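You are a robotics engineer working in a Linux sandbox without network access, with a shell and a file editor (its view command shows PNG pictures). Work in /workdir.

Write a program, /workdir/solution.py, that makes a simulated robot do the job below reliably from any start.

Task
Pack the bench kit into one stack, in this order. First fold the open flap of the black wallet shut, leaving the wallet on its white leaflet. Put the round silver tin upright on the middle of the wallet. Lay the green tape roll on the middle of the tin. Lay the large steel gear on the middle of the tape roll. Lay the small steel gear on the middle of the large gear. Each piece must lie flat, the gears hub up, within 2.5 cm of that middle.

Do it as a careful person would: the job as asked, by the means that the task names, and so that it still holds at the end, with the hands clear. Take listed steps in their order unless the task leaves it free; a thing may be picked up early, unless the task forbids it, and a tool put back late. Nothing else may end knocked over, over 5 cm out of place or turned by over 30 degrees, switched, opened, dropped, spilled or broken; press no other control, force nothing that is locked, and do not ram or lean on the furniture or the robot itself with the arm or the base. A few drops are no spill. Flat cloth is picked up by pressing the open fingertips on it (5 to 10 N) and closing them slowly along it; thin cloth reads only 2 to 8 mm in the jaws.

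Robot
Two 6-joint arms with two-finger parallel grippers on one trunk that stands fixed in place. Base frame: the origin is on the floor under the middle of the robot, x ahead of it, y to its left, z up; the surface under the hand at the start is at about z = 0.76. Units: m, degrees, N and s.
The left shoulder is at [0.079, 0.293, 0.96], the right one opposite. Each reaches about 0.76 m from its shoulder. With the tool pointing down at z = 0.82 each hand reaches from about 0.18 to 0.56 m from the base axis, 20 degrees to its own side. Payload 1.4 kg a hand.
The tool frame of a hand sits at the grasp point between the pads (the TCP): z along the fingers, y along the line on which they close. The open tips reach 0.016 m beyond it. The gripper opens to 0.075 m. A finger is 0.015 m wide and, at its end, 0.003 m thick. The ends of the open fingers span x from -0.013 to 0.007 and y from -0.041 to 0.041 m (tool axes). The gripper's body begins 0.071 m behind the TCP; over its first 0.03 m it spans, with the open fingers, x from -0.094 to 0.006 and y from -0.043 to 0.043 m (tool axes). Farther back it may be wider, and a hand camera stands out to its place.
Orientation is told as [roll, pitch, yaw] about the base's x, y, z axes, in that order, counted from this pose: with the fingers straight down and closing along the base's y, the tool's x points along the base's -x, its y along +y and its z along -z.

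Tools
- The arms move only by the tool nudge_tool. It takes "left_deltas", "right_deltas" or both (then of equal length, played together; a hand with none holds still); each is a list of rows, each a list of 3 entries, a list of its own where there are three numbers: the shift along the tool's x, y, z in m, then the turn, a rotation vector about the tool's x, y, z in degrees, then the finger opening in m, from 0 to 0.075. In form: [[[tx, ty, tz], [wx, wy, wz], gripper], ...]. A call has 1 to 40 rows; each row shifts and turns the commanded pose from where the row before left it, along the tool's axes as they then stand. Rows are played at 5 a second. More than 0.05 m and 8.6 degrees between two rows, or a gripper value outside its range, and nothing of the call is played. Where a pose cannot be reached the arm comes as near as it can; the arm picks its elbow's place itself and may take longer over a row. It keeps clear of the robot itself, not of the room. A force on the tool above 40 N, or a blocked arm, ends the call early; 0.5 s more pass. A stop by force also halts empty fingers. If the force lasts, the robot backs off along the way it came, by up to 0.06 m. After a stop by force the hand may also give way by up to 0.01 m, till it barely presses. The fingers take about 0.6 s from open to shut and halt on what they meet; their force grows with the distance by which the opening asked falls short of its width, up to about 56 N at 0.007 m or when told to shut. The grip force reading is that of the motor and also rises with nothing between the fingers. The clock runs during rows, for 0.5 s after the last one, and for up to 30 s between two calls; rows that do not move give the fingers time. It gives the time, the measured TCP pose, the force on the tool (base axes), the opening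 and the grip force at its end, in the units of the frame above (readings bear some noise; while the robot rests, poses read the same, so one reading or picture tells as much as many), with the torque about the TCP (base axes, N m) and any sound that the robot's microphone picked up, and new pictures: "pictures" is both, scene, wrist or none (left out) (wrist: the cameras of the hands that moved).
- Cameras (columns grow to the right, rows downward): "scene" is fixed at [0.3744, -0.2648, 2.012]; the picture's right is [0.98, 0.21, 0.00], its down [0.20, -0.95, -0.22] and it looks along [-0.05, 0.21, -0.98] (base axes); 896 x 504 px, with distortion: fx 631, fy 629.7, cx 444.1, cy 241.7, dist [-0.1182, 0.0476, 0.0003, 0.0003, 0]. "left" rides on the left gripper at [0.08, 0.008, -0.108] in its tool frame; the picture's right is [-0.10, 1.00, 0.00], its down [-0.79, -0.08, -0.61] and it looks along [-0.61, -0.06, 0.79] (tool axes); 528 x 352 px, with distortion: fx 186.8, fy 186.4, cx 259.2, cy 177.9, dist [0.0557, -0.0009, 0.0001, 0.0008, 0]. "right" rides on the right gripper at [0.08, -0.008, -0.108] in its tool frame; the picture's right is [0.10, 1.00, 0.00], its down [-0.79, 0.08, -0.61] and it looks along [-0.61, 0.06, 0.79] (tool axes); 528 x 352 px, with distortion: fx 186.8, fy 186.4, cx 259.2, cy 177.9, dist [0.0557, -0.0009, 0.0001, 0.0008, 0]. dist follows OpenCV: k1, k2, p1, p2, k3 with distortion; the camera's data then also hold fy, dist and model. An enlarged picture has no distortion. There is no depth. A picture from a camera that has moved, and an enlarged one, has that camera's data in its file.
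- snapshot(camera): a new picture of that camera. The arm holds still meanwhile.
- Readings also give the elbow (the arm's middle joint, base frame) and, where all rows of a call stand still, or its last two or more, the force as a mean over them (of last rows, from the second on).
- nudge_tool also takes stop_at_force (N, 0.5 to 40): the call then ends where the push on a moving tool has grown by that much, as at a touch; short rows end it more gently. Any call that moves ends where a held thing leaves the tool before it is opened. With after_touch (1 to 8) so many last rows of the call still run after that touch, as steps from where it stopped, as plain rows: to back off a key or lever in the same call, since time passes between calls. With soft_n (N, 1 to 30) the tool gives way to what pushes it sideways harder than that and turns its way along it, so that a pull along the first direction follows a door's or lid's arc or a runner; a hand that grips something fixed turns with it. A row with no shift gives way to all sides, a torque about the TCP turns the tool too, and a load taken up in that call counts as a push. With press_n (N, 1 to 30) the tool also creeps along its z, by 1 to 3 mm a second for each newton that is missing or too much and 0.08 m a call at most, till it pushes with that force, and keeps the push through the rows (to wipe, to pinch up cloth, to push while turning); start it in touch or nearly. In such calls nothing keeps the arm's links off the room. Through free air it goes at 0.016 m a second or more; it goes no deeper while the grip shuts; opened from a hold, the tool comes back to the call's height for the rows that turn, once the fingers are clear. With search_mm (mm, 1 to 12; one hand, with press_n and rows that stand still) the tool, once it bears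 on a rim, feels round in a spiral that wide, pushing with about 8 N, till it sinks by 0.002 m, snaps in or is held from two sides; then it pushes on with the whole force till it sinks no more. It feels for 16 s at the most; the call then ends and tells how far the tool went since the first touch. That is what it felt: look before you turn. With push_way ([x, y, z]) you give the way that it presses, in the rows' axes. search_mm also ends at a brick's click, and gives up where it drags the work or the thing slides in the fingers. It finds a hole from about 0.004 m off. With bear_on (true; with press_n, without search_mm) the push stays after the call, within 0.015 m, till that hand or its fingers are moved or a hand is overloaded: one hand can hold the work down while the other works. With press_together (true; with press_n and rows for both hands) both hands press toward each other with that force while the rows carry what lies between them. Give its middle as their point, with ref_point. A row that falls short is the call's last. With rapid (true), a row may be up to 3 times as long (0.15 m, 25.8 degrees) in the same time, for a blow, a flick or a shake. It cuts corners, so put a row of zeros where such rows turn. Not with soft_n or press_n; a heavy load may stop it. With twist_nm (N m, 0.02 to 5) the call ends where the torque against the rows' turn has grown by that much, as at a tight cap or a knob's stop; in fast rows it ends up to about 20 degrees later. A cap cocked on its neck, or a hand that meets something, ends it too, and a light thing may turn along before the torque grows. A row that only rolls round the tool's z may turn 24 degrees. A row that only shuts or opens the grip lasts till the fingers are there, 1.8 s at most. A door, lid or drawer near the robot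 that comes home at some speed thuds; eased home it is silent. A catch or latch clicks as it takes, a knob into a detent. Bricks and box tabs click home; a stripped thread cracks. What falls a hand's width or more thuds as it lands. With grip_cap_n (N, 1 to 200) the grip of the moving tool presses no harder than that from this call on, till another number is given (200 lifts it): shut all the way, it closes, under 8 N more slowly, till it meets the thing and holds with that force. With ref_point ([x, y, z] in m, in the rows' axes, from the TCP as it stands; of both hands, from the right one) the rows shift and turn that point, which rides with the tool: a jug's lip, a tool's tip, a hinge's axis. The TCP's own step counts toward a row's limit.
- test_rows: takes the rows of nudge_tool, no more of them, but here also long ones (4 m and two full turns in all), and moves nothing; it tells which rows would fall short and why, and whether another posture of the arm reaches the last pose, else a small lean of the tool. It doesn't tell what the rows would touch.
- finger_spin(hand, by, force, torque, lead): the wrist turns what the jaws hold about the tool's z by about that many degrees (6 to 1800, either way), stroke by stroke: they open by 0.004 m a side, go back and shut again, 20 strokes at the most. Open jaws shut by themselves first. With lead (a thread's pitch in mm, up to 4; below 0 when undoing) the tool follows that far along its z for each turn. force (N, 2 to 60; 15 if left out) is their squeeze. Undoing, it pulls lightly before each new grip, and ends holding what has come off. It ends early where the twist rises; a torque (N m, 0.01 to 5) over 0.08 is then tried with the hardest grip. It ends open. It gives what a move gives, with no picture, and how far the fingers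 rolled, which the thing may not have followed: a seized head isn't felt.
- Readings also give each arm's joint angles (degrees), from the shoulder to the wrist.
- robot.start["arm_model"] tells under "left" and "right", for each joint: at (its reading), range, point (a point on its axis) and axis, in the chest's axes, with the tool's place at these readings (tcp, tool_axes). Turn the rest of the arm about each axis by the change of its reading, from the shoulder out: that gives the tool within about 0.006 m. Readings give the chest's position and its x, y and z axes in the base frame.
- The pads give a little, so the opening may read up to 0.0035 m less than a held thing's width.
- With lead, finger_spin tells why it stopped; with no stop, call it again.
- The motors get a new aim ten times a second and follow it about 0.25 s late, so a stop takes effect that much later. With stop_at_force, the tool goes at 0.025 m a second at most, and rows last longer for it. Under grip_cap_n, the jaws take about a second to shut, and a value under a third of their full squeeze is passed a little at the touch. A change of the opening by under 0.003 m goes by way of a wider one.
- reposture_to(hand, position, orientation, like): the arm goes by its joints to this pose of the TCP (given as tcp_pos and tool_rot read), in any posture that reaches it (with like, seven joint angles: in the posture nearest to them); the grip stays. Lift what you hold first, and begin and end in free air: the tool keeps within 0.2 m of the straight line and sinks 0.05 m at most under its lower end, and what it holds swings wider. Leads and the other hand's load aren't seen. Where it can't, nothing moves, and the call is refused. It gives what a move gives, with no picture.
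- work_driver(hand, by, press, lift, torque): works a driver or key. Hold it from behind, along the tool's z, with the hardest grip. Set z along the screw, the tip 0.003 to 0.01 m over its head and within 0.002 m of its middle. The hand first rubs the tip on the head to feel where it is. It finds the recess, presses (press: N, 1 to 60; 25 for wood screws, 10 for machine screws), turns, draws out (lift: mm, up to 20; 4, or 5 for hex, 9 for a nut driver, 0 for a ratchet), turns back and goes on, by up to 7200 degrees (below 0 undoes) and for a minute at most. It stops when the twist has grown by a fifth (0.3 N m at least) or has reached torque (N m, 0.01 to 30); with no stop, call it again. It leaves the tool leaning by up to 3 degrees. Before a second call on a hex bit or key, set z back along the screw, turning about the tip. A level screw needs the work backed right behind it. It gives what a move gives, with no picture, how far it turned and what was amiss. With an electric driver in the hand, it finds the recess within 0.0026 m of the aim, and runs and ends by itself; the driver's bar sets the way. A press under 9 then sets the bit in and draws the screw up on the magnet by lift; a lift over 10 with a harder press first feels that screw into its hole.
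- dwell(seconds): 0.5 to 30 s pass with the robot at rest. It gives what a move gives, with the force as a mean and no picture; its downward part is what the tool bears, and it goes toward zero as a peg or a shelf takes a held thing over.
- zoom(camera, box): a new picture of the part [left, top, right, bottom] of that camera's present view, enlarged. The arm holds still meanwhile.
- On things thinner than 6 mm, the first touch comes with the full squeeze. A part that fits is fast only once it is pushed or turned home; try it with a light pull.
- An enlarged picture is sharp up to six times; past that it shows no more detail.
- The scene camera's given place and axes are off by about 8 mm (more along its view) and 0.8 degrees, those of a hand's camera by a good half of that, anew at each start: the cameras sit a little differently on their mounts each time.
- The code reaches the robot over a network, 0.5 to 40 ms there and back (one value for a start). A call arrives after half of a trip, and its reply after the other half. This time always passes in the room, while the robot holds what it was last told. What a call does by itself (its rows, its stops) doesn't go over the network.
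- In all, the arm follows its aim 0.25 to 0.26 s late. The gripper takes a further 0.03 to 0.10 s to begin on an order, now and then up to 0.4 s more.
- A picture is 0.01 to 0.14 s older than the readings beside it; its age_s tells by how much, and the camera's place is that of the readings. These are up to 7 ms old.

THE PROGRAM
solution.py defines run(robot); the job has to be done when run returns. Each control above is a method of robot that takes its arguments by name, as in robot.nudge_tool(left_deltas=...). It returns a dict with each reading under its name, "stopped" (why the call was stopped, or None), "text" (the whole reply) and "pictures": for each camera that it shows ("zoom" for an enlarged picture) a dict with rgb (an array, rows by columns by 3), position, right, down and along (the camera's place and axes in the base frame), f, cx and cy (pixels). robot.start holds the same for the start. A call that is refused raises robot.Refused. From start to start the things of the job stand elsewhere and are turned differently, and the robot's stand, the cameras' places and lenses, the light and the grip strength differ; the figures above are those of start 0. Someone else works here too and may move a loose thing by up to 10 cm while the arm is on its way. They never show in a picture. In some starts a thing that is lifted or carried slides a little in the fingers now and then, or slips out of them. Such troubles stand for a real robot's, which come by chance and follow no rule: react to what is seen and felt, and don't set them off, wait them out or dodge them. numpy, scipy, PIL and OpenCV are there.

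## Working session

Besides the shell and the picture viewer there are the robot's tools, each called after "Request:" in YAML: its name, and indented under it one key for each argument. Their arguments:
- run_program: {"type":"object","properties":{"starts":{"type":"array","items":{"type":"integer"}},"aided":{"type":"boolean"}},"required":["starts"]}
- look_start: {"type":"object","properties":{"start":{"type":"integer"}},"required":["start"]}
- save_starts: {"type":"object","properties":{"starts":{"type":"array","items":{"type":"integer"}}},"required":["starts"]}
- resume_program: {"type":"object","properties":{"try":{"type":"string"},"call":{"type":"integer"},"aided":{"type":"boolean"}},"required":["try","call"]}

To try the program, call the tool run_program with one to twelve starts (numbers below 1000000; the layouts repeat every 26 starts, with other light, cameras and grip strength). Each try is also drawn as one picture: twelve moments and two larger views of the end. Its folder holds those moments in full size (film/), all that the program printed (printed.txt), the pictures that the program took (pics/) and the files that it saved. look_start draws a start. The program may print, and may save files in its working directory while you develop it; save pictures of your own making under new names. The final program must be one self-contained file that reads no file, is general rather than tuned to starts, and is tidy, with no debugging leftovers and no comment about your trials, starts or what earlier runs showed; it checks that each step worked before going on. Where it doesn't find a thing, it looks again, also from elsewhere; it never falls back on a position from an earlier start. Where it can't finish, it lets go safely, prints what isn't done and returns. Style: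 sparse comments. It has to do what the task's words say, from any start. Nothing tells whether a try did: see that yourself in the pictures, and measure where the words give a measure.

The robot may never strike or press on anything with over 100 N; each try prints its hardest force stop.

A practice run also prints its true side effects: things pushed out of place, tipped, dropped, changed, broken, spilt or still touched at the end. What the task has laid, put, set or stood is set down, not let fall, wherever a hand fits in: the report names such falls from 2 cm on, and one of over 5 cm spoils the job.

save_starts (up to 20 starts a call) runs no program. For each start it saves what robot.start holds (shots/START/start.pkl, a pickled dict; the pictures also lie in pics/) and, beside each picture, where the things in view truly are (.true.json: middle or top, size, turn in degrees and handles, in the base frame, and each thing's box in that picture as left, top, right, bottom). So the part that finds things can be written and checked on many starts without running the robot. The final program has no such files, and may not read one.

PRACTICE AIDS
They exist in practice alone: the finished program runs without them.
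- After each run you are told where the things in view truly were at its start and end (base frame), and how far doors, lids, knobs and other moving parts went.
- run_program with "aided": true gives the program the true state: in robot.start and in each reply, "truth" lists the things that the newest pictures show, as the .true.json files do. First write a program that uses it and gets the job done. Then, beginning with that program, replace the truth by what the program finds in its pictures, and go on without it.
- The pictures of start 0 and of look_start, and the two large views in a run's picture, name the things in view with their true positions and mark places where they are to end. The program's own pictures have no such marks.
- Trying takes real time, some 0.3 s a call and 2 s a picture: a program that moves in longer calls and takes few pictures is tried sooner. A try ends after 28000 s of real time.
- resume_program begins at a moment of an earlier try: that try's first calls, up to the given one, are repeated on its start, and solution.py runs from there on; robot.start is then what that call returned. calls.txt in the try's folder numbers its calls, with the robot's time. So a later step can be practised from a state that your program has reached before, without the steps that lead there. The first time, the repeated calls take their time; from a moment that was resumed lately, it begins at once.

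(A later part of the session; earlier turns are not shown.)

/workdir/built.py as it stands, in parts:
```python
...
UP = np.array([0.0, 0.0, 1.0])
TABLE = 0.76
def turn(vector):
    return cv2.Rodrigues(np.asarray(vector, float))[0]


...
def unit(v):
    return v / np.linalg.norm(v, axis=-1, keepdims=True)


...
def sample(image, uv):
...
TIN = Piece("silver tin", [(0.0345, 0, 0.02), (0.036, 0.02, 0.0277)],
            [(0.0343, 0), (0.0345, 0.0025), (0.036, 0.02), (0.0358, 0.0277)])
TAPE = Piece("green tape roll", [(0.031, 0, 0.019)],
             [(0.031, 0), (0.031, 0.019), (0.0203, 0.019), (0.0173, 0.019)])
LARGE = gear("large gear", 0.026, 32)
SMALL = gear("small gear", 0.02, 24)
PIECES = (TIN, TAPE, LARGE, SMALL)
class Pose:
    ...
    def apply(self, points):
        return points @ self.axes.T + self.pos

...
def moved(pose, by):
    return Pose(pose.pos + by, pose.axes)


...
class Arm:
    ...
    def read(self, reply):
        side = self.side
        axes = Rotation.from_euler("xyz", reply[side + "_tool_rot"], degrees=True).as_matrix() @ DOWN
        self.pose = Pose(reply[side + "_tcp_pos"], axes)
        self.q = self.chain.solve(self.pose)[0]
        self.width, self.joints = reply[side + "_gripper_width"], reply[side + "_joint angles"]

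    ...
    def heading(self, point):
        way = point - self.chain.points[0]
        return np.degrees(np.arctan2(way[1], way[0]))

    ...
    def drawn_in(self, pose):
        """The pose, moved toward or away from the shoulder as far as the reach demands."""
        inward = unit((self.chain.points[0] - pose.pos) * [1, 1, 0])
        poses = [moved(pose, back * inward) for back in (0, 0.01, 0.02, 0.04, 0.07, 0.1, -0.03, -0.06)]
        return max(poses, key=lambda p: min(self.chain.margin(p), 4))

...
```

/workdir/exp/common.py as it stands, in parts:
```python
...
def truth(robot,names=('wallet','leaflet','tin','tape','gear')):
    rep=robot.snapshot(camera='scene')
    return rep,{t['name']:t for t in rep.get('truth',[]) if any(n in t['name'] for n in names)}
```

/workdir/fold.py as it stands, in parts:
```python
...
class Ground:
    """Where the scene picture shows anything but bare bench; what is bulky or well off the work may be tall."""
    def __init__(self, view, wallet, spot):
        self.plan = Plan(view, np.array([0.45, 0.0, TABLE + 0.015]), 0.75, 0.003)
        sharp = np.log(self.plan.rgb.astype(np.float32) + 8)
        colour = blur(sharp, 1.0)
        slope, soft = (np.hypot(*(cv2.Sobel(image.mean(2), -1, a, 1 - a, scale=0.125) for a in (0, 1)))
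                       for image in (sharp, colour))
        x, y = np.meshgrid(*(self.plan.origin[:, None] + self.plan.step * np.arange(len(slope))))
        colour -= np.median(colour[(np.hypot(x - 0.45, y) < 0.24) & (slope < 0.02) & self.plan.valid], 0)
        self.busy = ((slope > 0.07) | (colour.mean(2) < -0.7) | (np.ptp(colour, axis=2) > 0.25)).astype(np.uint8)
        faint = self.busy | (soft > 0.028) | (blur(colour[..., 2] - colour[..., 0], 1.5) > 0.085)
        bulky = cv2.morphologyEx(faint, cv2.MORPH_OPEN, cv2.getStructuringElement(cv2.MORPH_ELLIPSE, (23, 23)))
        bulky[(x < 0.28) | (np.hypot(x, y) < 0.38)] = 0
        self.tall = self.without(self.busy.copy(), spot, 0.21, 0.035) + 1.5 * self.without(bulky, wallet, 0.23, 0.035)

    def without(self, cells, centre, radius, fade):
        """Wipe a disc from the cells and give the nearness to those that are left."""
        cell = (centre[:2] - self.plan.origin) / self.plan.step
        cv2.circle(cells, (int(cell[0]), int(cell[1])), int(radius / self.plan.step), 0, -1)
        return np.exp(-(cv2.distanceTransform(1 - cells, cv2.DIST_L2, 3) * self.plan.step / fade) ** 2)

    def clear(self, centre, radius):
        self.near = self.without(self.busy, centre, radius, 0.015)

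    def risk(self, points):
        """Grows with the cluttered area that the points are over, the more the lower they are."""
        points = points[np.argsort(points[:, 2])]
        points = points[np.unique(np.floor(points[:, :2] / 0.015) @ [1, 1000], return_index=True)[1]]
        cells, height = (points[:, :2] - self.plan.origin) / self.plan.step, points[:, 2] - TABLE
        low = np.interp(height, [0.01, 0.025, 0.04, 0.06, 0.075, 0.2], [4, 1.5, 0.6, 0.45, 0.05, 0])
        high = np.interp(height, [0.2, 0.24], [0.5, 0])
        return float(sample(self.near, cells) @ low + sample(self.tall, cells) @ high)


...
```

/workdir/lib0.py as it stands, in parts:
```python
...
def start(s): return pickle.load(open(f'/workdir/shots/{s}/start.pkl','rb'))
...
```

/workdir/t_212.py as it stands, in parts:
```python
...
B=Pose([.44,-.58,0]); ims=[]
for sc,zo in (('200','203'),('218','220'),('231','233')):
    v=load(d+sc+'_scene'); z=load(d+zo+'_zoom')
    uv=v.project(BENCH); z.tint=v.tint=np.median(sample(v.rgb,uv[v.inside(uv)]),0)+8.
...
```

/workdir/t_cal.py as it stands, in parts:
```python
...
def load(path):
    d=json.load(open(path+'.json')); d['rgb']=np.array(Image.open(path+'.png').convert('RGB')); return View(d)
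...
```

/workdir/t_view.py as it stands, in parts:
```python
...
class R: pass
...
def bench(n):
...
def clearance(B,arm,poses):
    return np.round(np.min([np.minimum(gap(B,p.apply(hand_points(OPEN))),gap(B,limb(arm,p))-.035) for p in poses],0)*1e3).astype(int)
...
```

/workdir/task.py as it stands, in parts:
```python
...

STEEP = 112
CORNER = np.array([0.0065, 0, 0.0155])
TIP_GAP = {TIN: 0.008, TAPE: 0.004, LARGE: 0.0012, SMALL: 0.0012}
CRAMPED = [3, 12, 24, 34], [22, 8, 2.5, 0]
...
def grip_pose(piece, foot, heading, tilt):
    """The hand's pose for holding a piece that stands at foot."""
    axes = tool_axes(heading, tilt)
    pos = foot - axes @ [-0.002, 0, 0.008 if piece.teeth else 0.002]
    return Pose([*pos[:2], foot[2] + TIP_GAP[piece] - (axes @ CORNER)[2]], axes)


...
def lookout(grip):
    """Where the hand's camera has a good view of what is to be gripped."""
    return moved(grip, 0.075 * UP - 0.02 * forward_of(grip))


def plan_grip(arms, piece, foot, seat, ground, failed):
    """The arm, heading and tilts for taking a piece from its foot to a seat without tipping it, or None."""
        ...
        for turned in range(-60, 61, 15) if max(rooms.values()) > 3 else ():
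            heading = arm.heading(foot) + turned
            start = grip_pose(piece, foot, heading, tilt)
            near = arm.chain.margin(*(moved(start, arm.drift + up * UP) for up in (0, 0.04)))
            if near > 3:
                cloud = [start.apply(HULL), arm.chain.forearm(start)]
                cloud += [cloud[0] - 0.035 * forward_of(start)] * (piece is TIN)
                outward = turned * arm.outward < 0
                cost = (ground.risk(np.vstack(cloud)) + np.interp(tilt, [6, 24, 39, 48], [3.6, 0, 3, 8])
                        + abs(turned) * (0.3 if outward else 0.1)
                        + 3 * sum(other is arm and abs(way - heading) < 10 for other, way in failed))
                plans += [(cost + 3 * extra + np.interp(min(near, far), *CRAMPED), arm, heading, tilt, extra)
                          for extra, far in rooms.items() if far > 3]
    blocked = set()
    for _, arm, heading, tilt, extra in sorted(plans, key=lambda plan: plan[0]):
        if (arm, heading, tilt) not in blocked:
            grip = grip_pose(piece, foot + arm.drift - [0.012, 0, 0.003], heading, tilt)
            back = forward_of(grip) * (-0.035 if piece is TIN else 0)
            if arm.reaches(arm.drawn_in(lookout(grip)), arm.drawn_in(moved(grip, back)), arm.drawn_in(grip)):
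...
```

View /workdir/m.png

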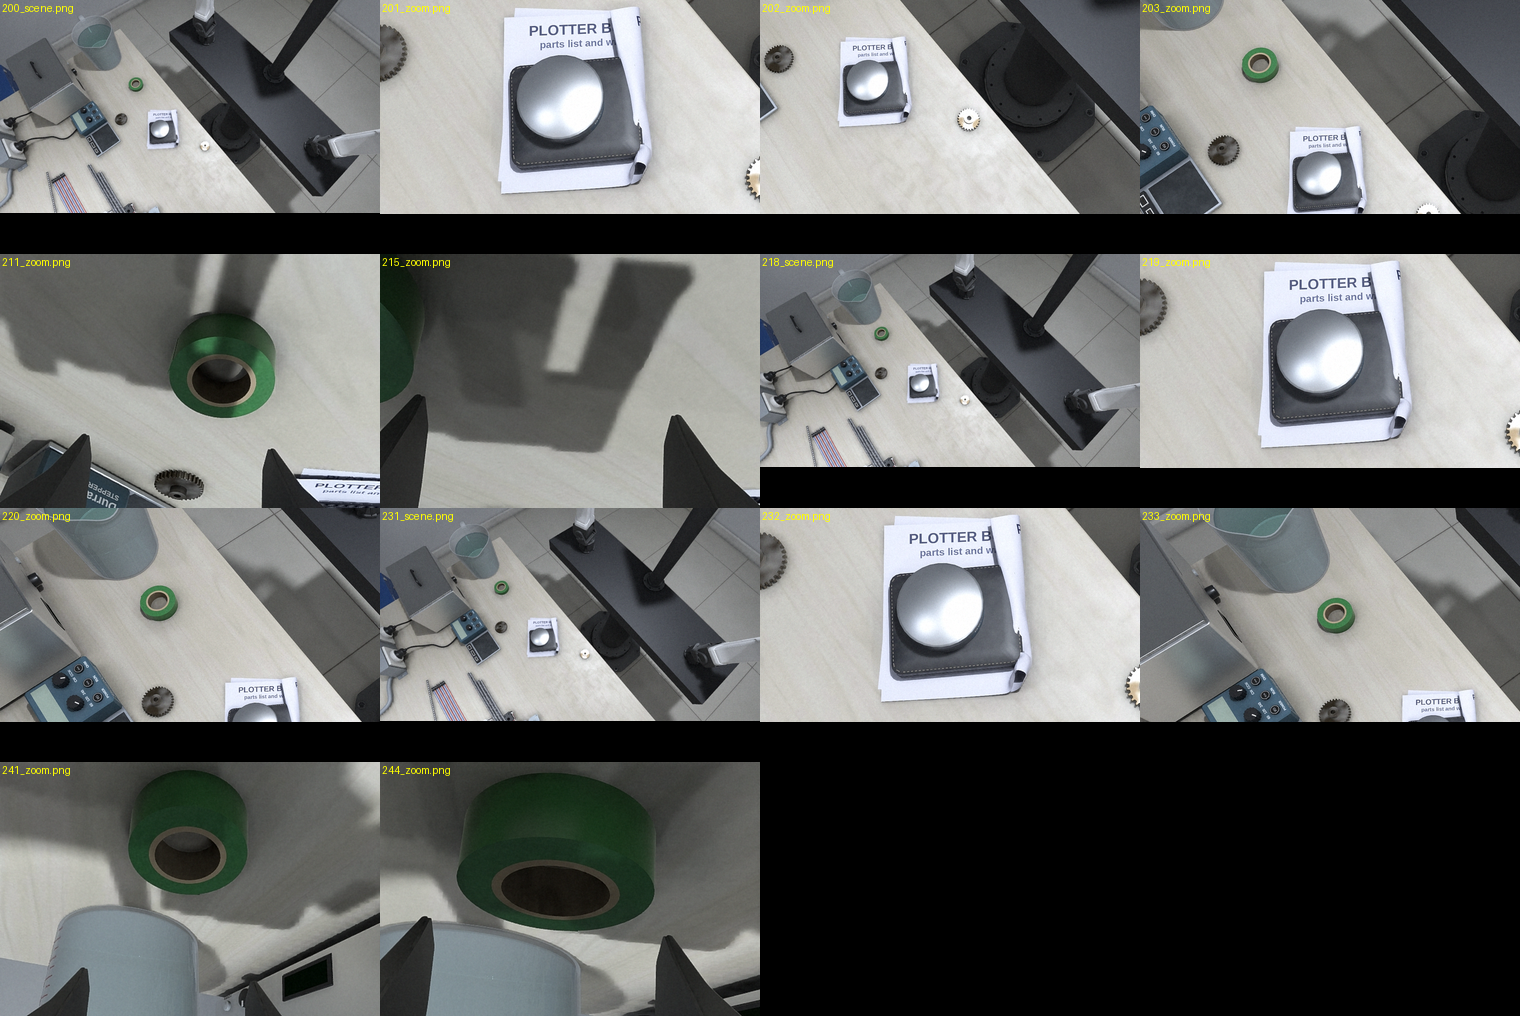

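```bash
cd /workdir && sed -i "s/'_scene')/'_scene.png')/; s/'_zoom')/'_zoom.png')/" t_212.py && python3 t_212.py
```

```text
200 [ 0.416 -0.356  0.76 ] right 45.0 24 24
 -60 |  15.2   40   60 r 58 |  16.1   53   73 r 55 |  16.7   68   88 r 53 |  17.7   84  104 r 48
 -45 |  17.9   26   45 r 60 |  17.2   39   58 r 53 |  18.8   53   72 r 47 |  21.0   68   88 r 41
 -30 |  19.4   23   37 r 59 |  20.3   32   48 r 50 |  23.6   44   60 r 42 |  30.3   57   74 r 34
 -15 |  18.8   32   39 r 59 |  19.7   36   45 r 49 |  23.3   42   53 r 39 |  32.4   51   63 r 30
   0 |  18.7   49   49 r 59 |  19.2   49   50 r 48 |  22.8   50   52 r 38 |  25.1   52   57 r 29
  15 |  20.6   57   57 r 59 |  18.4   57   57 r 49 |  20.8   57   57 r 39 |  26.2   57   57 r 30
  30 |  11.4   53   51 r 59 |  10.9   52   51 r 50 |  11.7   51   51 r 42 |  14.6   51   51 r 34
  45 |   6.0   53   43 r 60 |   5.0   48   40 r 53 |   4.9   44   37 r 47 |   5.4   41   35 r 41
  60 |   4.4   40   40 r 58 |   4.7   40   37 r 55 |   3.8   40   31 r 53 |   5.3   34   26 r 48
218 [ 0.454 -0.417  0.76 ] right 0.0 24 24
 -60 |  27.5    0    0 r 52 |  21.5    0   10 r 56 |  19.5    5   25 r 54 |  15.5   21   41 r 48
 -45 |  27.1    0    0 r 56 |  24.6    0    0 r 66 |  20.7    0    9 r 60 |  18.1    6   26 r 54
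 -30 |  27.3    0    0 r 59 |  24.7    0    0 r 65 |  21.6    0    0 r 55 |  19.3    0   11 r 47
 -15 |  28.0    0    0 r 60 |  26.1    0    0 r 63 |  25.1    0    0 r 52 |  26.3    0    3 r 43
   0 |  25.4    0    0 r 61 |  24.3    0    0 r 62 |  25.1    0    0 r 51 |  25.8    0    0 r 42
  15 |  27.4    0    0 r 60 |  27.6    0    0 r 63 |  26.0    0    0 r 52 |  28.9    0    0 r 43
  30 |  22.3    0    0 r 59 |  22.1    0    0 r 65 |  23.7    0    0 r 55 |  27.8    0    0 r 47
  45 |  16.2    0    0 r 56 |  18.0    0    0 r 66 |  19.5    0    0 r 60 |  23.4   -1    0 r 54
  60 |  13.3    0    0 r 52 |  14.0    0    0 r 56 |  18.6  -12    0 r 54 |  23.0  -22    0 r 48
231 [ 0.454 -0.417  0.76 ] right -60.0 39 39
 -60 |  16.0    0    0 r 52 |  10.2    0   10 r 56 |   6.7    5   25 r 54 |   4.9   21   41 r 48
 -45 |  20.4    0    0 r 56 |  16.8    0    0 r 66 |  12.4    0    9 r 60 |   9.6    5   25 r 54
 -30 |  24.6    0    0 r 59 |  22.7    0    0 r 65 |  20.6    0    0 r 55 |  18.6    0   11 r 47
 -15 |  27.7    0    0 r 60 |  25.5    0    0 r 63 |  24.7    0    0 r 52 |  25.9    0    3 r 43
   0 |  25.0    0    0 r 61 |  24.5    0    0 r 62 |  24.3    0    0 r 51 |  25.1    0    0 r 42
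  15 |  27.1    0    0 r 60 |  26.7    0    0 r 63 |  24.9    0    0 r 52 |  28.9    0    0 r 43
  30 |  22.0    0    0 r 59 |  21.8    0    0 r 65 |  23.0    0    0 r 55 |  26.0    0    0 r 47
  45 |  15.8    0    0 r 56 |  17.1    0    0 r 66 |  17.9    0    0 r 60 |  21.8   -1    0 r 54
  60 |  12.2    0    0 r 52 |  12.8    0    0 r 56 |  16.7  -12    0 r 54 |  20.6  -22    0 r 48
```

View /workdir/m.png

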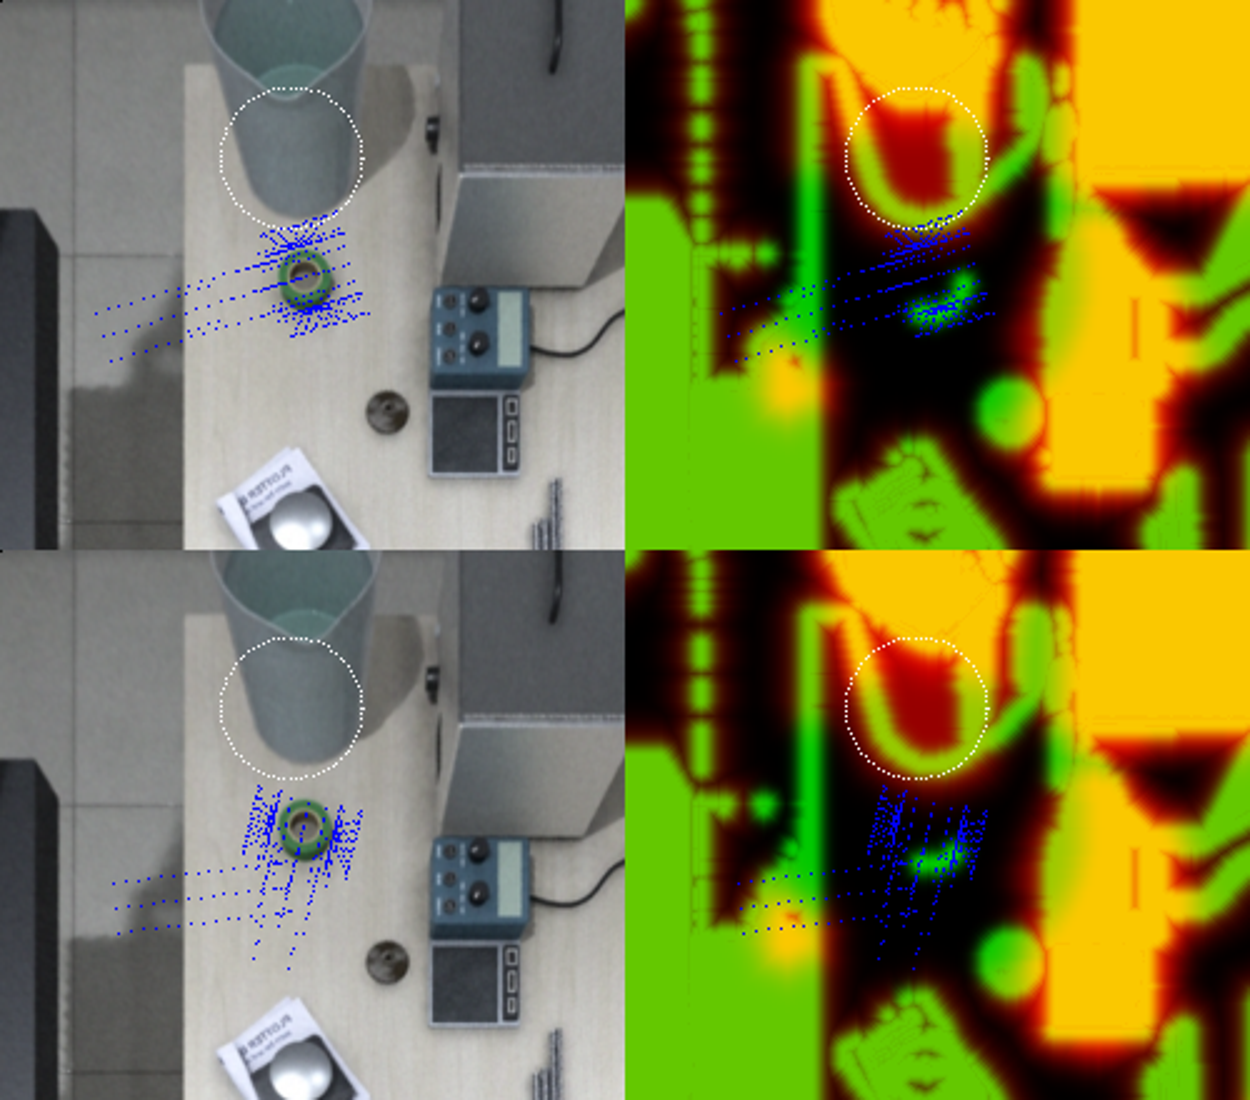

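```bash
cd /workdir && cp task.py old/task_run058.py && python3 - <<'E'
s=open('fold.py').read()
old='''        self.tall = self.without(self.busy.copy(), spot, 0.21, 0.035) + 1.5 * self.without(bulky, wallet, 0.23, 0.035)
'''
new='''        self.bulky = self.without(bulky, wallet, 0.23, 0.035)
        self.tall = self.without(self.busy.copy(), spot, 0.21, 0.035) + 1.5 * self.bulky
'''
assert old in s; s=s.replace(old,new)
old='''        return float(sample(self.near, cells) @ low + sample(self.tall, cells) @ high)
'''
new=old+'''
    def looming(self, points):
        """From 0 to 1, how near the nearest point comes to anything bulky, which may be wider above its foot."""
        return float(sample(self.bulky, (points[:, :2] - self.plan.origin) / self.plan.step).max())
'''
assert old in s; s=s.replace(old,new)
open('fold.py','w').write(s)
s=open('task.py').read()
old='''                cost = (ground.risk(np.vstack(cloud)) + np.interp(tilt, [6, 24, 39, 48], [3.6, 0, 3, 8])
                        + abs(turned) * (0.3 if outward else 0.1)
'''
new='''                cost = (ground.risk(np.vstack(cloud)) + LOOM * ground.looming(cloud[0])
                        + np.interp(tilt, [6, 24, 39, 48], [3.6, 0, 3, 8]) + abs(turned) * (0.3 if outward else 0.1)
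'''
assert old in s; s=s.replace(old,new).replace('STEEP = 112\n','STEEP = 112\nLOOM = 40\n')
open('task.py','w').write(s)
E
cat > t_loom.py <<'E'
from t_view import *
import task
from task import *
from multiprocessing import Pool
import re,pickle
NAMES={TIN:'grease tin',TAPE:'insulating tape',LARGE:'large spur gear',SMALL:'small spur gear'}
def one(d):
    st=int(d.split('start')[1]); n=st%26
    r=R(); r.start=start(n); arms=[Arm(r,'left'),Arm(r,'right')]; T={**(truth(n+26) if n+26<40 else {}),**truth(n)}
    for a in arms: a.reaches=lambda *p:True
    fs=sorted(glob.glob(d+'/pics/*_scene.png')); v=load(fs[-5]); B=bench(n)
    if 'wallet flap' not in T: return []
    wallet=np.array(T['wallet flap']['pivot']); mid=np.array(T['wallet']['centre']); out=[]
    for piece,h in zip(PIECES,(.012,.04,.06,.075)):
        if NAMES[piece] not in T: continue
        foot0=np.r_[T[NAMES[piece]]['centre'][:2],TABLE]; seat=mid+h*UP; feet=[foot0]
        way=B.apply(np.array([0,.02,TABLE]))-foot0; dist=np.linalg.norm(way)
        if dist<0.3:
            feet+=[foot0+unit(way)@turn(a*UP)*min(.085,dist-.135) for a in (0,.4,-.4)]
        for k,foot in enumerate(feet):
            g=Ground(v,wallet,foot); g.clear(foot0,piece.radius+.03); g.clear(foot,piece.radius+.012); res=[]
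            for L in (0,20,40):
                task.LOOM=L; p=plan_grip(arms,piece,foot,seat,g,[])
                if p is None: res.append(None); continue
                a,hd,t,e=p; gp=grip_pose(piece,foot,hd,t); lo=a.drawn_in(lookout(gp))
                res.append((a.side[0],round(hd-a.heading(foot)),t,e-t,*map(int,clearance(B,a,[gp,lo,moved(lo,.05*UP)]))))
            out.append((st,n,piece.name[:7],k,*res))
    return out
if __name__=='__main__':
    ds={}
    for d in sorted(glob.glob('runs/05[1258]_*')+glob.glob('runs/056_*')): ds[int(d.split('start')[1])%26]=d
    same=0
    with Pool(2) as p:
        for o in p.imap(one,[ds[k] for k in sorted(ds)]):
            for x in o:
                if len(set(x[4:]))>1 or x[3]: print(*x,flush=True)
                else: same+=1
    print('same',same)
E
python3 t_212.py | grep "^2"; time OMP_NUM_THREADS=1 timeout 550 python3 t_loom.py
```

```text
200 [ 0.416 -0.356  0.76 ] right 45.0 24 24
218 [ 0.454 -0.417  0.76 ] right -59.99999999999999 48 48
231 [ 0.454 -0.417  0.76 ] right -60.0 48 48
208 0 large g 0 ('r', -15, 33, 0, 192, 133) ('r', -45, 39, 0, 200, 141) ('l', 0, 45, 0, 205, 171)
209 1 large g 0 ('r', 0, 48, 6, 139, 106) ('r', -45, 48, 6, 161, 138) ('r', -45, 48, 6, 161, 138)
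211 3 large g 0 ('r', 0, 42, 0, 88, 42) ('r', -45, 45, 0, 107, 86) ('r', -45, 45, 0, 107, 86)
211 3 large g 1 ('r', 0, 42, 0, 18, 72) ('r', 0, 45, 0, 18, 78) ('r', 0, 45, 0, 18, 78)
211 3 large g 2 ('r', 0, 42, 0, 33, 99) ('r', 0, 42, 0, 33, 99) ('r', 0, 42, 0, 33, 99)
211 3 large g 3 ('r', 0, 45, 0, 16, 45) ('r', 15, 48, 0, 0, 37) ('r', 15, 48, 0, 0, 37)
212 4 silver  0 ('r', 0, 33, 0, 379, 436) ('r', 0, 36, 0, 381, 436) ('r', 0, 36, 0, 381, 436)
212 4 green t 0 ('r', 0, 18, 0, 53, 127) ('r', -60, 21, 0, 54, 110) ('r', -60, 21, 0, 54, 110)
212 4 green t 1 ('r', 0, 30, 0, 0, 113) ('r', -60, 42, 0, 25, 112) ('r', -60, 48, 0, 35, 114)
212 4 green t 2 ('r', 0, 33, 0, 0, 147) ('r', 0, 33, 0, 0, 147) ('r', -60, 39, 0, 21, 141)
212 4 green t 3 ('r', 0, 24, 0, 0, 83) ('r', -60, 45, 0, 28, 84) ('r', -60, 48, 0, 34, 86)
212 4 large g 0 ('r', 0, 42, 0, 150, 94) ('r', 0, 48, 0, 149, 96) ('r', 0, 48, 0, 149, 96)
213 5 green t 0 ('r', 0, 36, 0, 311, 318) ('r', -30, 36, 0, 329, 306) ('r', -30, 36, 0, 329, 306)
213 5 large g 0 ('r', 0, 36, 0, 178, 159) ('r', -45, 36, 0, 175, 186) ('r', -45, 39, 0, 178, 192)
214 6 green t 1 ('l', 0, 39, 0, 0, 80) ('l', 0, 42, 0, 5, 82) ('l', 0, 45, 0, 10, 84)
214 6 green t 2 ('l', 0, 36, 0, 12, 104) ('l', 0, 39, 0, 17, 106) ('l', 0, 39, 0, 17, 106)
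214 6 green t 3 ('l', 0, 39, 0, 0, 54) ('l', -15, 42, 0, 14, 58) ('l', -15, 42, 0, 14, 58)
214 6 large g 1 ('l', 60, 36, 0, 47, 146) ('l', 60, 36, 0, 47, 146) ('l', 60, 36, 0, 47, 146)
214 6 large g 2 ('l', 45, 24, 0, 38, 157) ('l', 45, 24, 0, 38, 157) ('l', 30, 24, 0, 40, 143)
214 6 large g 3 ('l', 0, 24, 0, 43, 73) ('l', 0, 30, 0, 53, 82) ('l', 0, 39, 0, 68, 97)
215 7 large g 0 ('r', 0, 42, 0, 153, 127) ('r', 0, 45, 0, 152, 128) ('r', -45, 39, 0, 167, 144)
190 8 green t 1 ('r', 0, 24, 0, 60, 119) ('r', 0, 24, 0, 60, 119) ('r', 0, 24, 0, 60, 119)
190 8 green t 2 ('r', 0, 18, 0, 64, 143) ('r', 0, 18, 0, 64, 143) ('r', 0, 18, 0, 64, 143)
190 8 green t 3 ('r', 0, 24, 0, 69, 85) ('r', 0, 24, 0, 69, 85) ('r', 0, 24, 0, 69, 85)
190 8 small g 0 ('r', 0, 36, 0, 354, 394) ('r', -15, 39, 0, 361, 407) ('r', -15, 42, 0, 360, 407)
192 10 green t 1 ('r', 0, 27, 0, 0, 149) ('r', -60, 39, 0, 33, 143) ('r', -60, 45, 0, 44, 146)
192 10 green t 2 ('r', 0, 27, 0, 0, 177) ('r', -30, 33, 0, 28, 169) ('r', -30, 36, 0, 33, 173)
192 10 green t 3 ('r', 0, 27, 0, 5, 129) ('r', -60, 39, 0, 38, 113) ('r', -60, 42, 0, 43, 115)
193 11 silver  0 ('l', 30, 27, 0, 498, 460) ('l', 30, 27, 0, 498, 460) ('l', 30, 30, 0, 497, 460)
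193 11 large g 0 ('r', 0, 39, 0, 32, 31) ('r', 0, 48, 0, 30, 49) ('r', 0, 48, 0, 30, 49)
193 11 large g 1 ('r', -60, 39, 0, 0, 27) ('r', -60, 39, 0, 0, 27) ('r', -60, 39, 0, 0, 27)
193 11 large g 2 ('r', -45, 39, 0, 0, 51) ('r', -45, 39, 0, 0, 51) ('r', -45, 39, 0, 0, 51)
193 11 large g 3 ('r', -60, 39, 0, 0, 0) ('r', -60, 39, 0, 0, 0) ('r', -60, 39, 0, 0, 0)
194 12 large g 0 ('r', 0, 39, 0, 35, 25) ('r', 0, 48, 0, 33, 42) ('r', 0, 48, 0, 33, 42)
194 12 large g 1 ('r', 0, 24, 0, 0, 33) ('r', 0, 24, 0, 0, 33) ('r', -60, 48, 0, 0, 31)
194 12 large g 2 ('r', 0, 24, 0, 0, 60) ('r', -60, 48, 0, 11, 54) ('r', -60, 48, 0, 11, 54)
194 12 large g 3 ('r', 0, 24, 0, 0, 4) ('r', 0, 24, 0, 0, 4) ('r', 0, 21, 0, 0, 0)
195 13 green t 1 ('r', 0, 48, 0, 24, 106) ('r', 0, 48, 0, 24, 106) ('r', 0, 48, 0, 24, 106)
195 13 green t 2 ('r', 0, 39, 0, 35, 119) ('r', 0, 48, 0, 35, 136) ('r', 0, 48, 0, 35, 136)
195 13 green t 3 ('r', 0, 42, 0, 26, 61) ('r', 0, 42, 0, 26, 61) ('r', 0, 42, 0, 26, 61)
195 13 large g 0 ('r', 0, 39, 0, 0, 109) ('r', 15, 48, 0, 0, 124) ('r', 15, 48, 0, 0, 124)
195 13 large g 1 ('r', 0, 39, 0, 0, 107) ('r', 15, 48, 0, 0, 126) ('r', 15, 48, 0, 0, 126)
195 13 large g 2 ('r', 0, 39, 0, 0, 111) ('r', 0, 48, 0, 0, 128) ('r', 15, 48, 0, 0, 129)
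195 13 large g 3 ('r', 0, 39, 0, 0, 104) ('r', 15, 48, 0, 0, 122) ('r', 15, 48, 0, 0, 122)
196 14 green t 0 ('r', 0, 39, 0, 79, 63) ('r', 0, 48, 0, 79, 80) ('r', 0, 48, 0, 79, 80)
196 14 green t 1 ('r', 0, 30, 0, 0, 59) ('r', -60, 48, 0, 23, 51) ('r', -60, 48, 0, 23, 51)
196 14 green t 2 ('r', 0, 27, 0, 7, 88) ('r', -60, 45, 0, 39, 79) ('r', -60, 48, 0, 45, 81)
196 14 green t 3 ('r', 0, 39, 0, 5, 42) ('r', 0, 39, 0, 5, 42) ('r', -15, 45, 0, 10, 44)
223 15 green t 0 ('l', 0, 42, 0, 133, 184) ('l', -15, 45, 0, 153, 177) ('l', -15, 45, 0, 153, 177)
223 15 green t 1 ('r', -60, 45, 0, 57, 133) ('r', -60, 42, 0, 52, 129) ('r', -60, 39, 0, 46, 125)
223 15 green t 2 ('r', 0, 39, 0, 34, 189) ('r', 0, 39, 0, 34, 189) ('r', 0, 39, 0, 34, 189)
223 15 green t 3 ('r', -60, 45, 0, 54, 111) ('r', -60, 45, 0, 54, 111) ('r', -60, 45, 0, 54, 111)
223 15 large g 1 ('r', 0, 45, 0, 4, 92) ('r', -60, 45, 0, 18, 49) ('r', -60, 45, 0, 18, 49)
223 15 large g 2 ('r', -60, 42, 0, 30, 79) ('r', -60, 45, 0, 36, 83) ('r', -60, 45, 0, 36, 83)
223 15 large g 3 ('r', 0, 45, 0, 2, 59) ('r', 0, 45, 0, 2, 59) ('r', 0, 45, 0, 2, 59)
198 16 large g 0 ('l', 0, 39, 0, 106, 132) ('l', 0, 39, 0, 106, 132) ('r', 0, 39, 0, 91, 104)
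198 16 large g 1 ('r', 0, 39, 0, 19, 112) ('r', -60, 45, 0, 36, 88) ('r', -60, 45, 0, 36, 88)
198 16 large g 2 ('r', 0, 39, 0, 30, 143) ('r', -60, 42, 0, 49, 118) ('r', -60, 42, 0, 49, 118)
198 16 large g 3 ('r', 0, 42, 0, 22, 84) ('r', -15, 42, 0, 30, 95) ('r', -15, 42, 0, 30, 95)
199 17 large g 0 ('l', 0, 48, 0, 118, 151) ('l', 0, 48, 0, 118, 151) ('l', 15, 48, 0, 109, 159)
199 17 large g 1 ('r', -60, 48, 2, 42, 91) ('r', -60, 48, 2, 42, 91) ('r', -60, 48, 2, 42, 91)
199 17 large g 2 ('r', -60, 48, 2, 61, 126) ('r', -60, 48, 2, 61, 126) ('r', -60, 48, 2, 61, 126)
199 17 large g 3 ('r', -45, 48, 2, 33, 81) ('r', -60, 48, 2, 42, 65) ('r', -60, 48, 2, 42, 65)
201 19 green t 0 ('r', -60, 48, 0, 78, 127) ('r', 0, 48, 0, 63, 126) ('r', 0, 48, 0, 63, 126)
201 19 green t 1 ('r', -60, 48, 0, 15, 91) ('r', -60, 48, 0, 15, 91) ('r', -60, 48, 0, 15, 91)
201 19 green t 2 ('r', -60, 48, 0, 35, 122) ('r', -60, 48, 0, 35, 122) ('r', -60, 48, 0, 35, 122)
201 19 green t 3 ('r', -15, 48, 0, 0, 98) ('r', -15, 48, 0, 0, 98) ('r', -15, 48, 0, 0, 98)
201 19 large g 0 ('r', -15, 48, 0, 139, 86) ('r', -15, 48, 0, 139, 86) ('r', -30, 48, 0, 153, 95)
228 20 large g 0 ('r', 0, 48, 0, 75, 47) ('r', -15, 48, 0, 93, 61) ('r', -15, 48, 0, 93, 61)
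228 20 large g 1 ('r', 0, 48, 0, 6, 84) ('r', 0, 48, 0, 6, 84) ('r', 0, 48, 0, 6, 84)
228 20 large g 2 ('r', -30, 48, 0, 26, 107) ('r', -30, 48, 0, 26, 107) ('r', -15, 48, 0, 27, 117)
228 20 large g 3 ('r', 0, 48, 0, 3, 51) ('r', 15, 48, 0, 0, 35) ('r', 15, 48, 0, 0, 35)
203 21 large g 1 ('r', -60, 42, 0, 84, 120) ('r', -60, 48, 0, 96, 129) ('r', -60, 48, 0, 96, 129)
203 21 large g 2 ('r', -45, 39, 0, 81, 156) ('r', -60, 45, 0, 106, 156) ('r', -60, 48, 0, 112, 160)
203 21 large g 3 ('r', -45, 45, 0, 73, 118) ('r', -60, 48, 0, 93, 109) ('r', -60, 48, 0, 93, 109)
204 22 green t 0 ('r', 0, 24, 0, 83, 64) ('r', 0, 33, 0, 83, 78) ('r', 0, 36, 0, 83, 83)
204 22 green t 1 ('r', 0, 24, 0, 3, 76) ('r', -60, 45, 0, 23, 69) ('r', -60, 48, 0, 29, 72)
204 22 green t 2 ('r', 0, 24, 0, 10, 110) ('r', -60, 39, 0, 34, 97) ('r', -60, 42, 0, 39, 99)
204 22 green t 3 ('r', 0, 27, 0, 10, 52) ('r', 0, 27, 0, 10, 52) ('r', 0, 27, 0, 10, 52)
205 23 large g 0 ('r', 0, 30, 0, 107, 74) ('r', -15, 39, 0, 120, 94) ('r', -15, 39, 0, 120, 94)
205 23 large g 1 ('r', 0, 30, 0, 34, 77) ('r', 0, 30, 0, 34, 77) ('r', -60, 45, 0, 49, 69)
205 23 large g 2 ('r', 0, 27, 0, 45, 101) ('r', 0, 27, 0, 45, 101) ('r', -60, 45, 0, 66, 103)
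205 23 large g 3 ('r', 0, 39, 0, 35, 59) ('r', 0, 39, 0, 35, 59) ('r', 0, 39, 0, 35, 59)
206 24 green t 0 ('r', -60, 39, 0, 131, 164) ('r', -60, 39, 0, 131, 164) ('r', -60, 33, 0, 121, 153)
206 24 green t 1 ('r', -60, 39, 0, 62, 102) ('r', -60, 39, 0, 62, 102) ('r', -60, 39, 0, 62, 102)
206 24 green t 2 ('r', 0, 36, 0, 41, 170) ('r', 15, 39, 0, 49, 163) ('r', 60, 39, 0, 25, 135)
206 24 green t 3 ('r', -60, 39, 0, 59, 75) ('r', -60, 39, 0, 59, 75) ('r', -60, 39, 0, 59, 75)
206 24 large g 0 ('r', 0, 39, 0, 154, 109) ('r', 0, 39, 0, 154, 109) ('r', -45, 48, 0, 170, 151)
206 24 small g 0 ('r', 0, 39, 0, 315, 323) ('r', -15, 39, 0, 329, 319) ('r', -15, 39, 0, 329, 319)
207 25 green t 1 ('r', -45, 48, 0, 57, 117) ('r', -45, 48, 0, 57, 117) ('r', -45, 48, 0, 57, 117)
207 25 green t 2 ('r', -60, 48, 0, 87, 136) ('r', -60, 48, 0, 87, 136) ('r', -60, 48, 0, 87, 136)
207 25 green t 3 ('r', 0, 48, 0, 55, 96) ('r', 0, 48, 0, 55, 96) ('r', 0, 48, 0, 55, 96)
same 78
real	0m40.327s
user	1m16.875s
sys	0m1.187s
```

```bash
cd /workdir && cmp solution.py old/solution_run058.py && echo same && diff old/task_run058.py task.py; diff old/fold_ctx14.py fold.py; cat t_loom.py; cat t_retry.py
```

```text
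same
3a4
> LOOM = 40
46,47c47,48
<                 cost = (ground.risk(np.vstack(cloud)) + np.interp(tilt, [6, 24, 39, 48], [3.6, 0, 3, 8])
<                         + abs(turned) * (0.3 if outward else 0.1)
---
>                 cost = (ground.risk(np.vstack(cloud)) + LOOM * ground.looming(cloud[0])
>                         + np.interp(tilt, [6, 24, 39, 48], [3.6, 0, 3, 8]) + abs(turned) * (0.3 if outward else 0.1)
21c21,22
<         self.tall = self.without(self.busy.copy(), spot, 0.21, 0.035) + 1.5 * self.without(bulky, wallet, 0.23, 0.035)
---
>         self.bulky = self.without(bulky, wallet, 0.23, 0.035)
>         self.tall = self.without(self.busy.copy(), spot, 0.21, 0.035) + 1.5 * self.bulky
39a41,44
> 
>     def looming(self, points):
>         """From 0 to 1, how near the nearest point comes to anything bulky, which may be wider above its foot."""
>         return float(sample(self.bulky, (points[:, :2] - self.plan.origin) / self.plan.step).max())
from t_view import *
import task
from task import *
from multiprocessing import Pool
import re,pickle
NAMES={TIN:'grease tin',TAPE:'insulating tape',LARGE:'large spur gear',SMALL:'small spur gear'}
def one(d):
    st=int(d.split('start')[1]); n=st%26
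    r=R(); r.start=start(n); arms=[Arm(r,'left'),Arm(r,'right')]; T={**(truth(n+26) if n+26<40 else {}),**truth(n)}
    for a in arms: a.reaches=lambda *p:True
    fs=sorted(glob.glob(d+'/pics/*_scene.png')); v=load(fs[-5]); B=bench(n)
    if 'wallet flap' not in T: return []
    wallet=np.array(T['wallet flap']['pivot']); mid=np.array(T['wallet']['centre']); out=[]
    for piece,h in zip(PIECES,(.012,.04,.06,.075)):
        if NAMES[piece] not in T: continue
        foot0=np.r_[T[NAMES[piece]]['centre'][:2],TABLE]; seat=mid+h*UP; feet=[foot0]
        way=B.apply(np.array([0,.02,TABLE]))-foot0; dist=np.linalg.norm(way)
        if dist<0.3:
            feet+=[foot0+unit(way)@turn(a*UP)*min(.085,dist-.135) for a in (0,.4,-.4)]
        for k,foot in enumerate(feet):
            g=Ground(v,wallet,foot); g.clear(foot0,piece.radius+.03); g.clear(foot,piece.radius+.012); res=[]
            for L in (0,20,40):
                task.LOOM=L; p=plan_grip(arms,piece,foot,seat,g,[])
                if p is None: res.append(None); continue
                a,hd,t,e=p; gp=grip_pose(piece,foot,hd,t); lo=a.drawn_in(lookout(gp))
                res.append((a.side[0],round(hd-a.heading(foot)),t,e-t,*map(int,clearance(B,a,[gp,lo,moved(lo,.05*UP)]))))
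            out.append((st,n,piece.name[:7],k,*res))
    return out
if __name__=='__main__':
    ds={}
    for d in sorted(glob.glob('runs/05[1258]_*')+glob.glob('runs/056_*')): ds[int(d.split('start')[1])%26]=d
    same=0
    with Pool(2) as p:
        for o in p.imap(one,[ds[k] for k in sorted(ds)]):
            for x in o:
                if len(set(x[4:]))>1 or x[3]: print(*x,flush=True)
                else: same+=1
    print('same',same)
import sys,glob,json,re,numpy as np
from PIL import Image
from mont import montage
d='runs/%s_start%s'%(sys.argv[1],sys.argv[2]); a,b=int(sys.argv[3]),int(sys.argv[4])
calls=[l.split() for l in open(d+'/calls.txt')]
pic=[c for c in calls if c[3] in('zoom','snapshot')]
fs=sorted([f for f in glob.glob(d+'/pics/*.png') if not f.split('/')[-1].startswith('000')],key=lambda f:int(f.split('/')[-1].split('_')[0]))
assert len(fs)==len(pic),(len(fs),len(pic))
print(' '.join(c[0]+':'+c[3][:2] for c in calls[a-1:b]))
sel=[f for c,f in zip(pic,fs) if a<=int(c[0])<=b]
print([ (c[0],f.split('/')[-1]) for c,f in zip(pic,fs) if a<=int(c[0])<=b])
montage(sel,'m.png',4,380)
```

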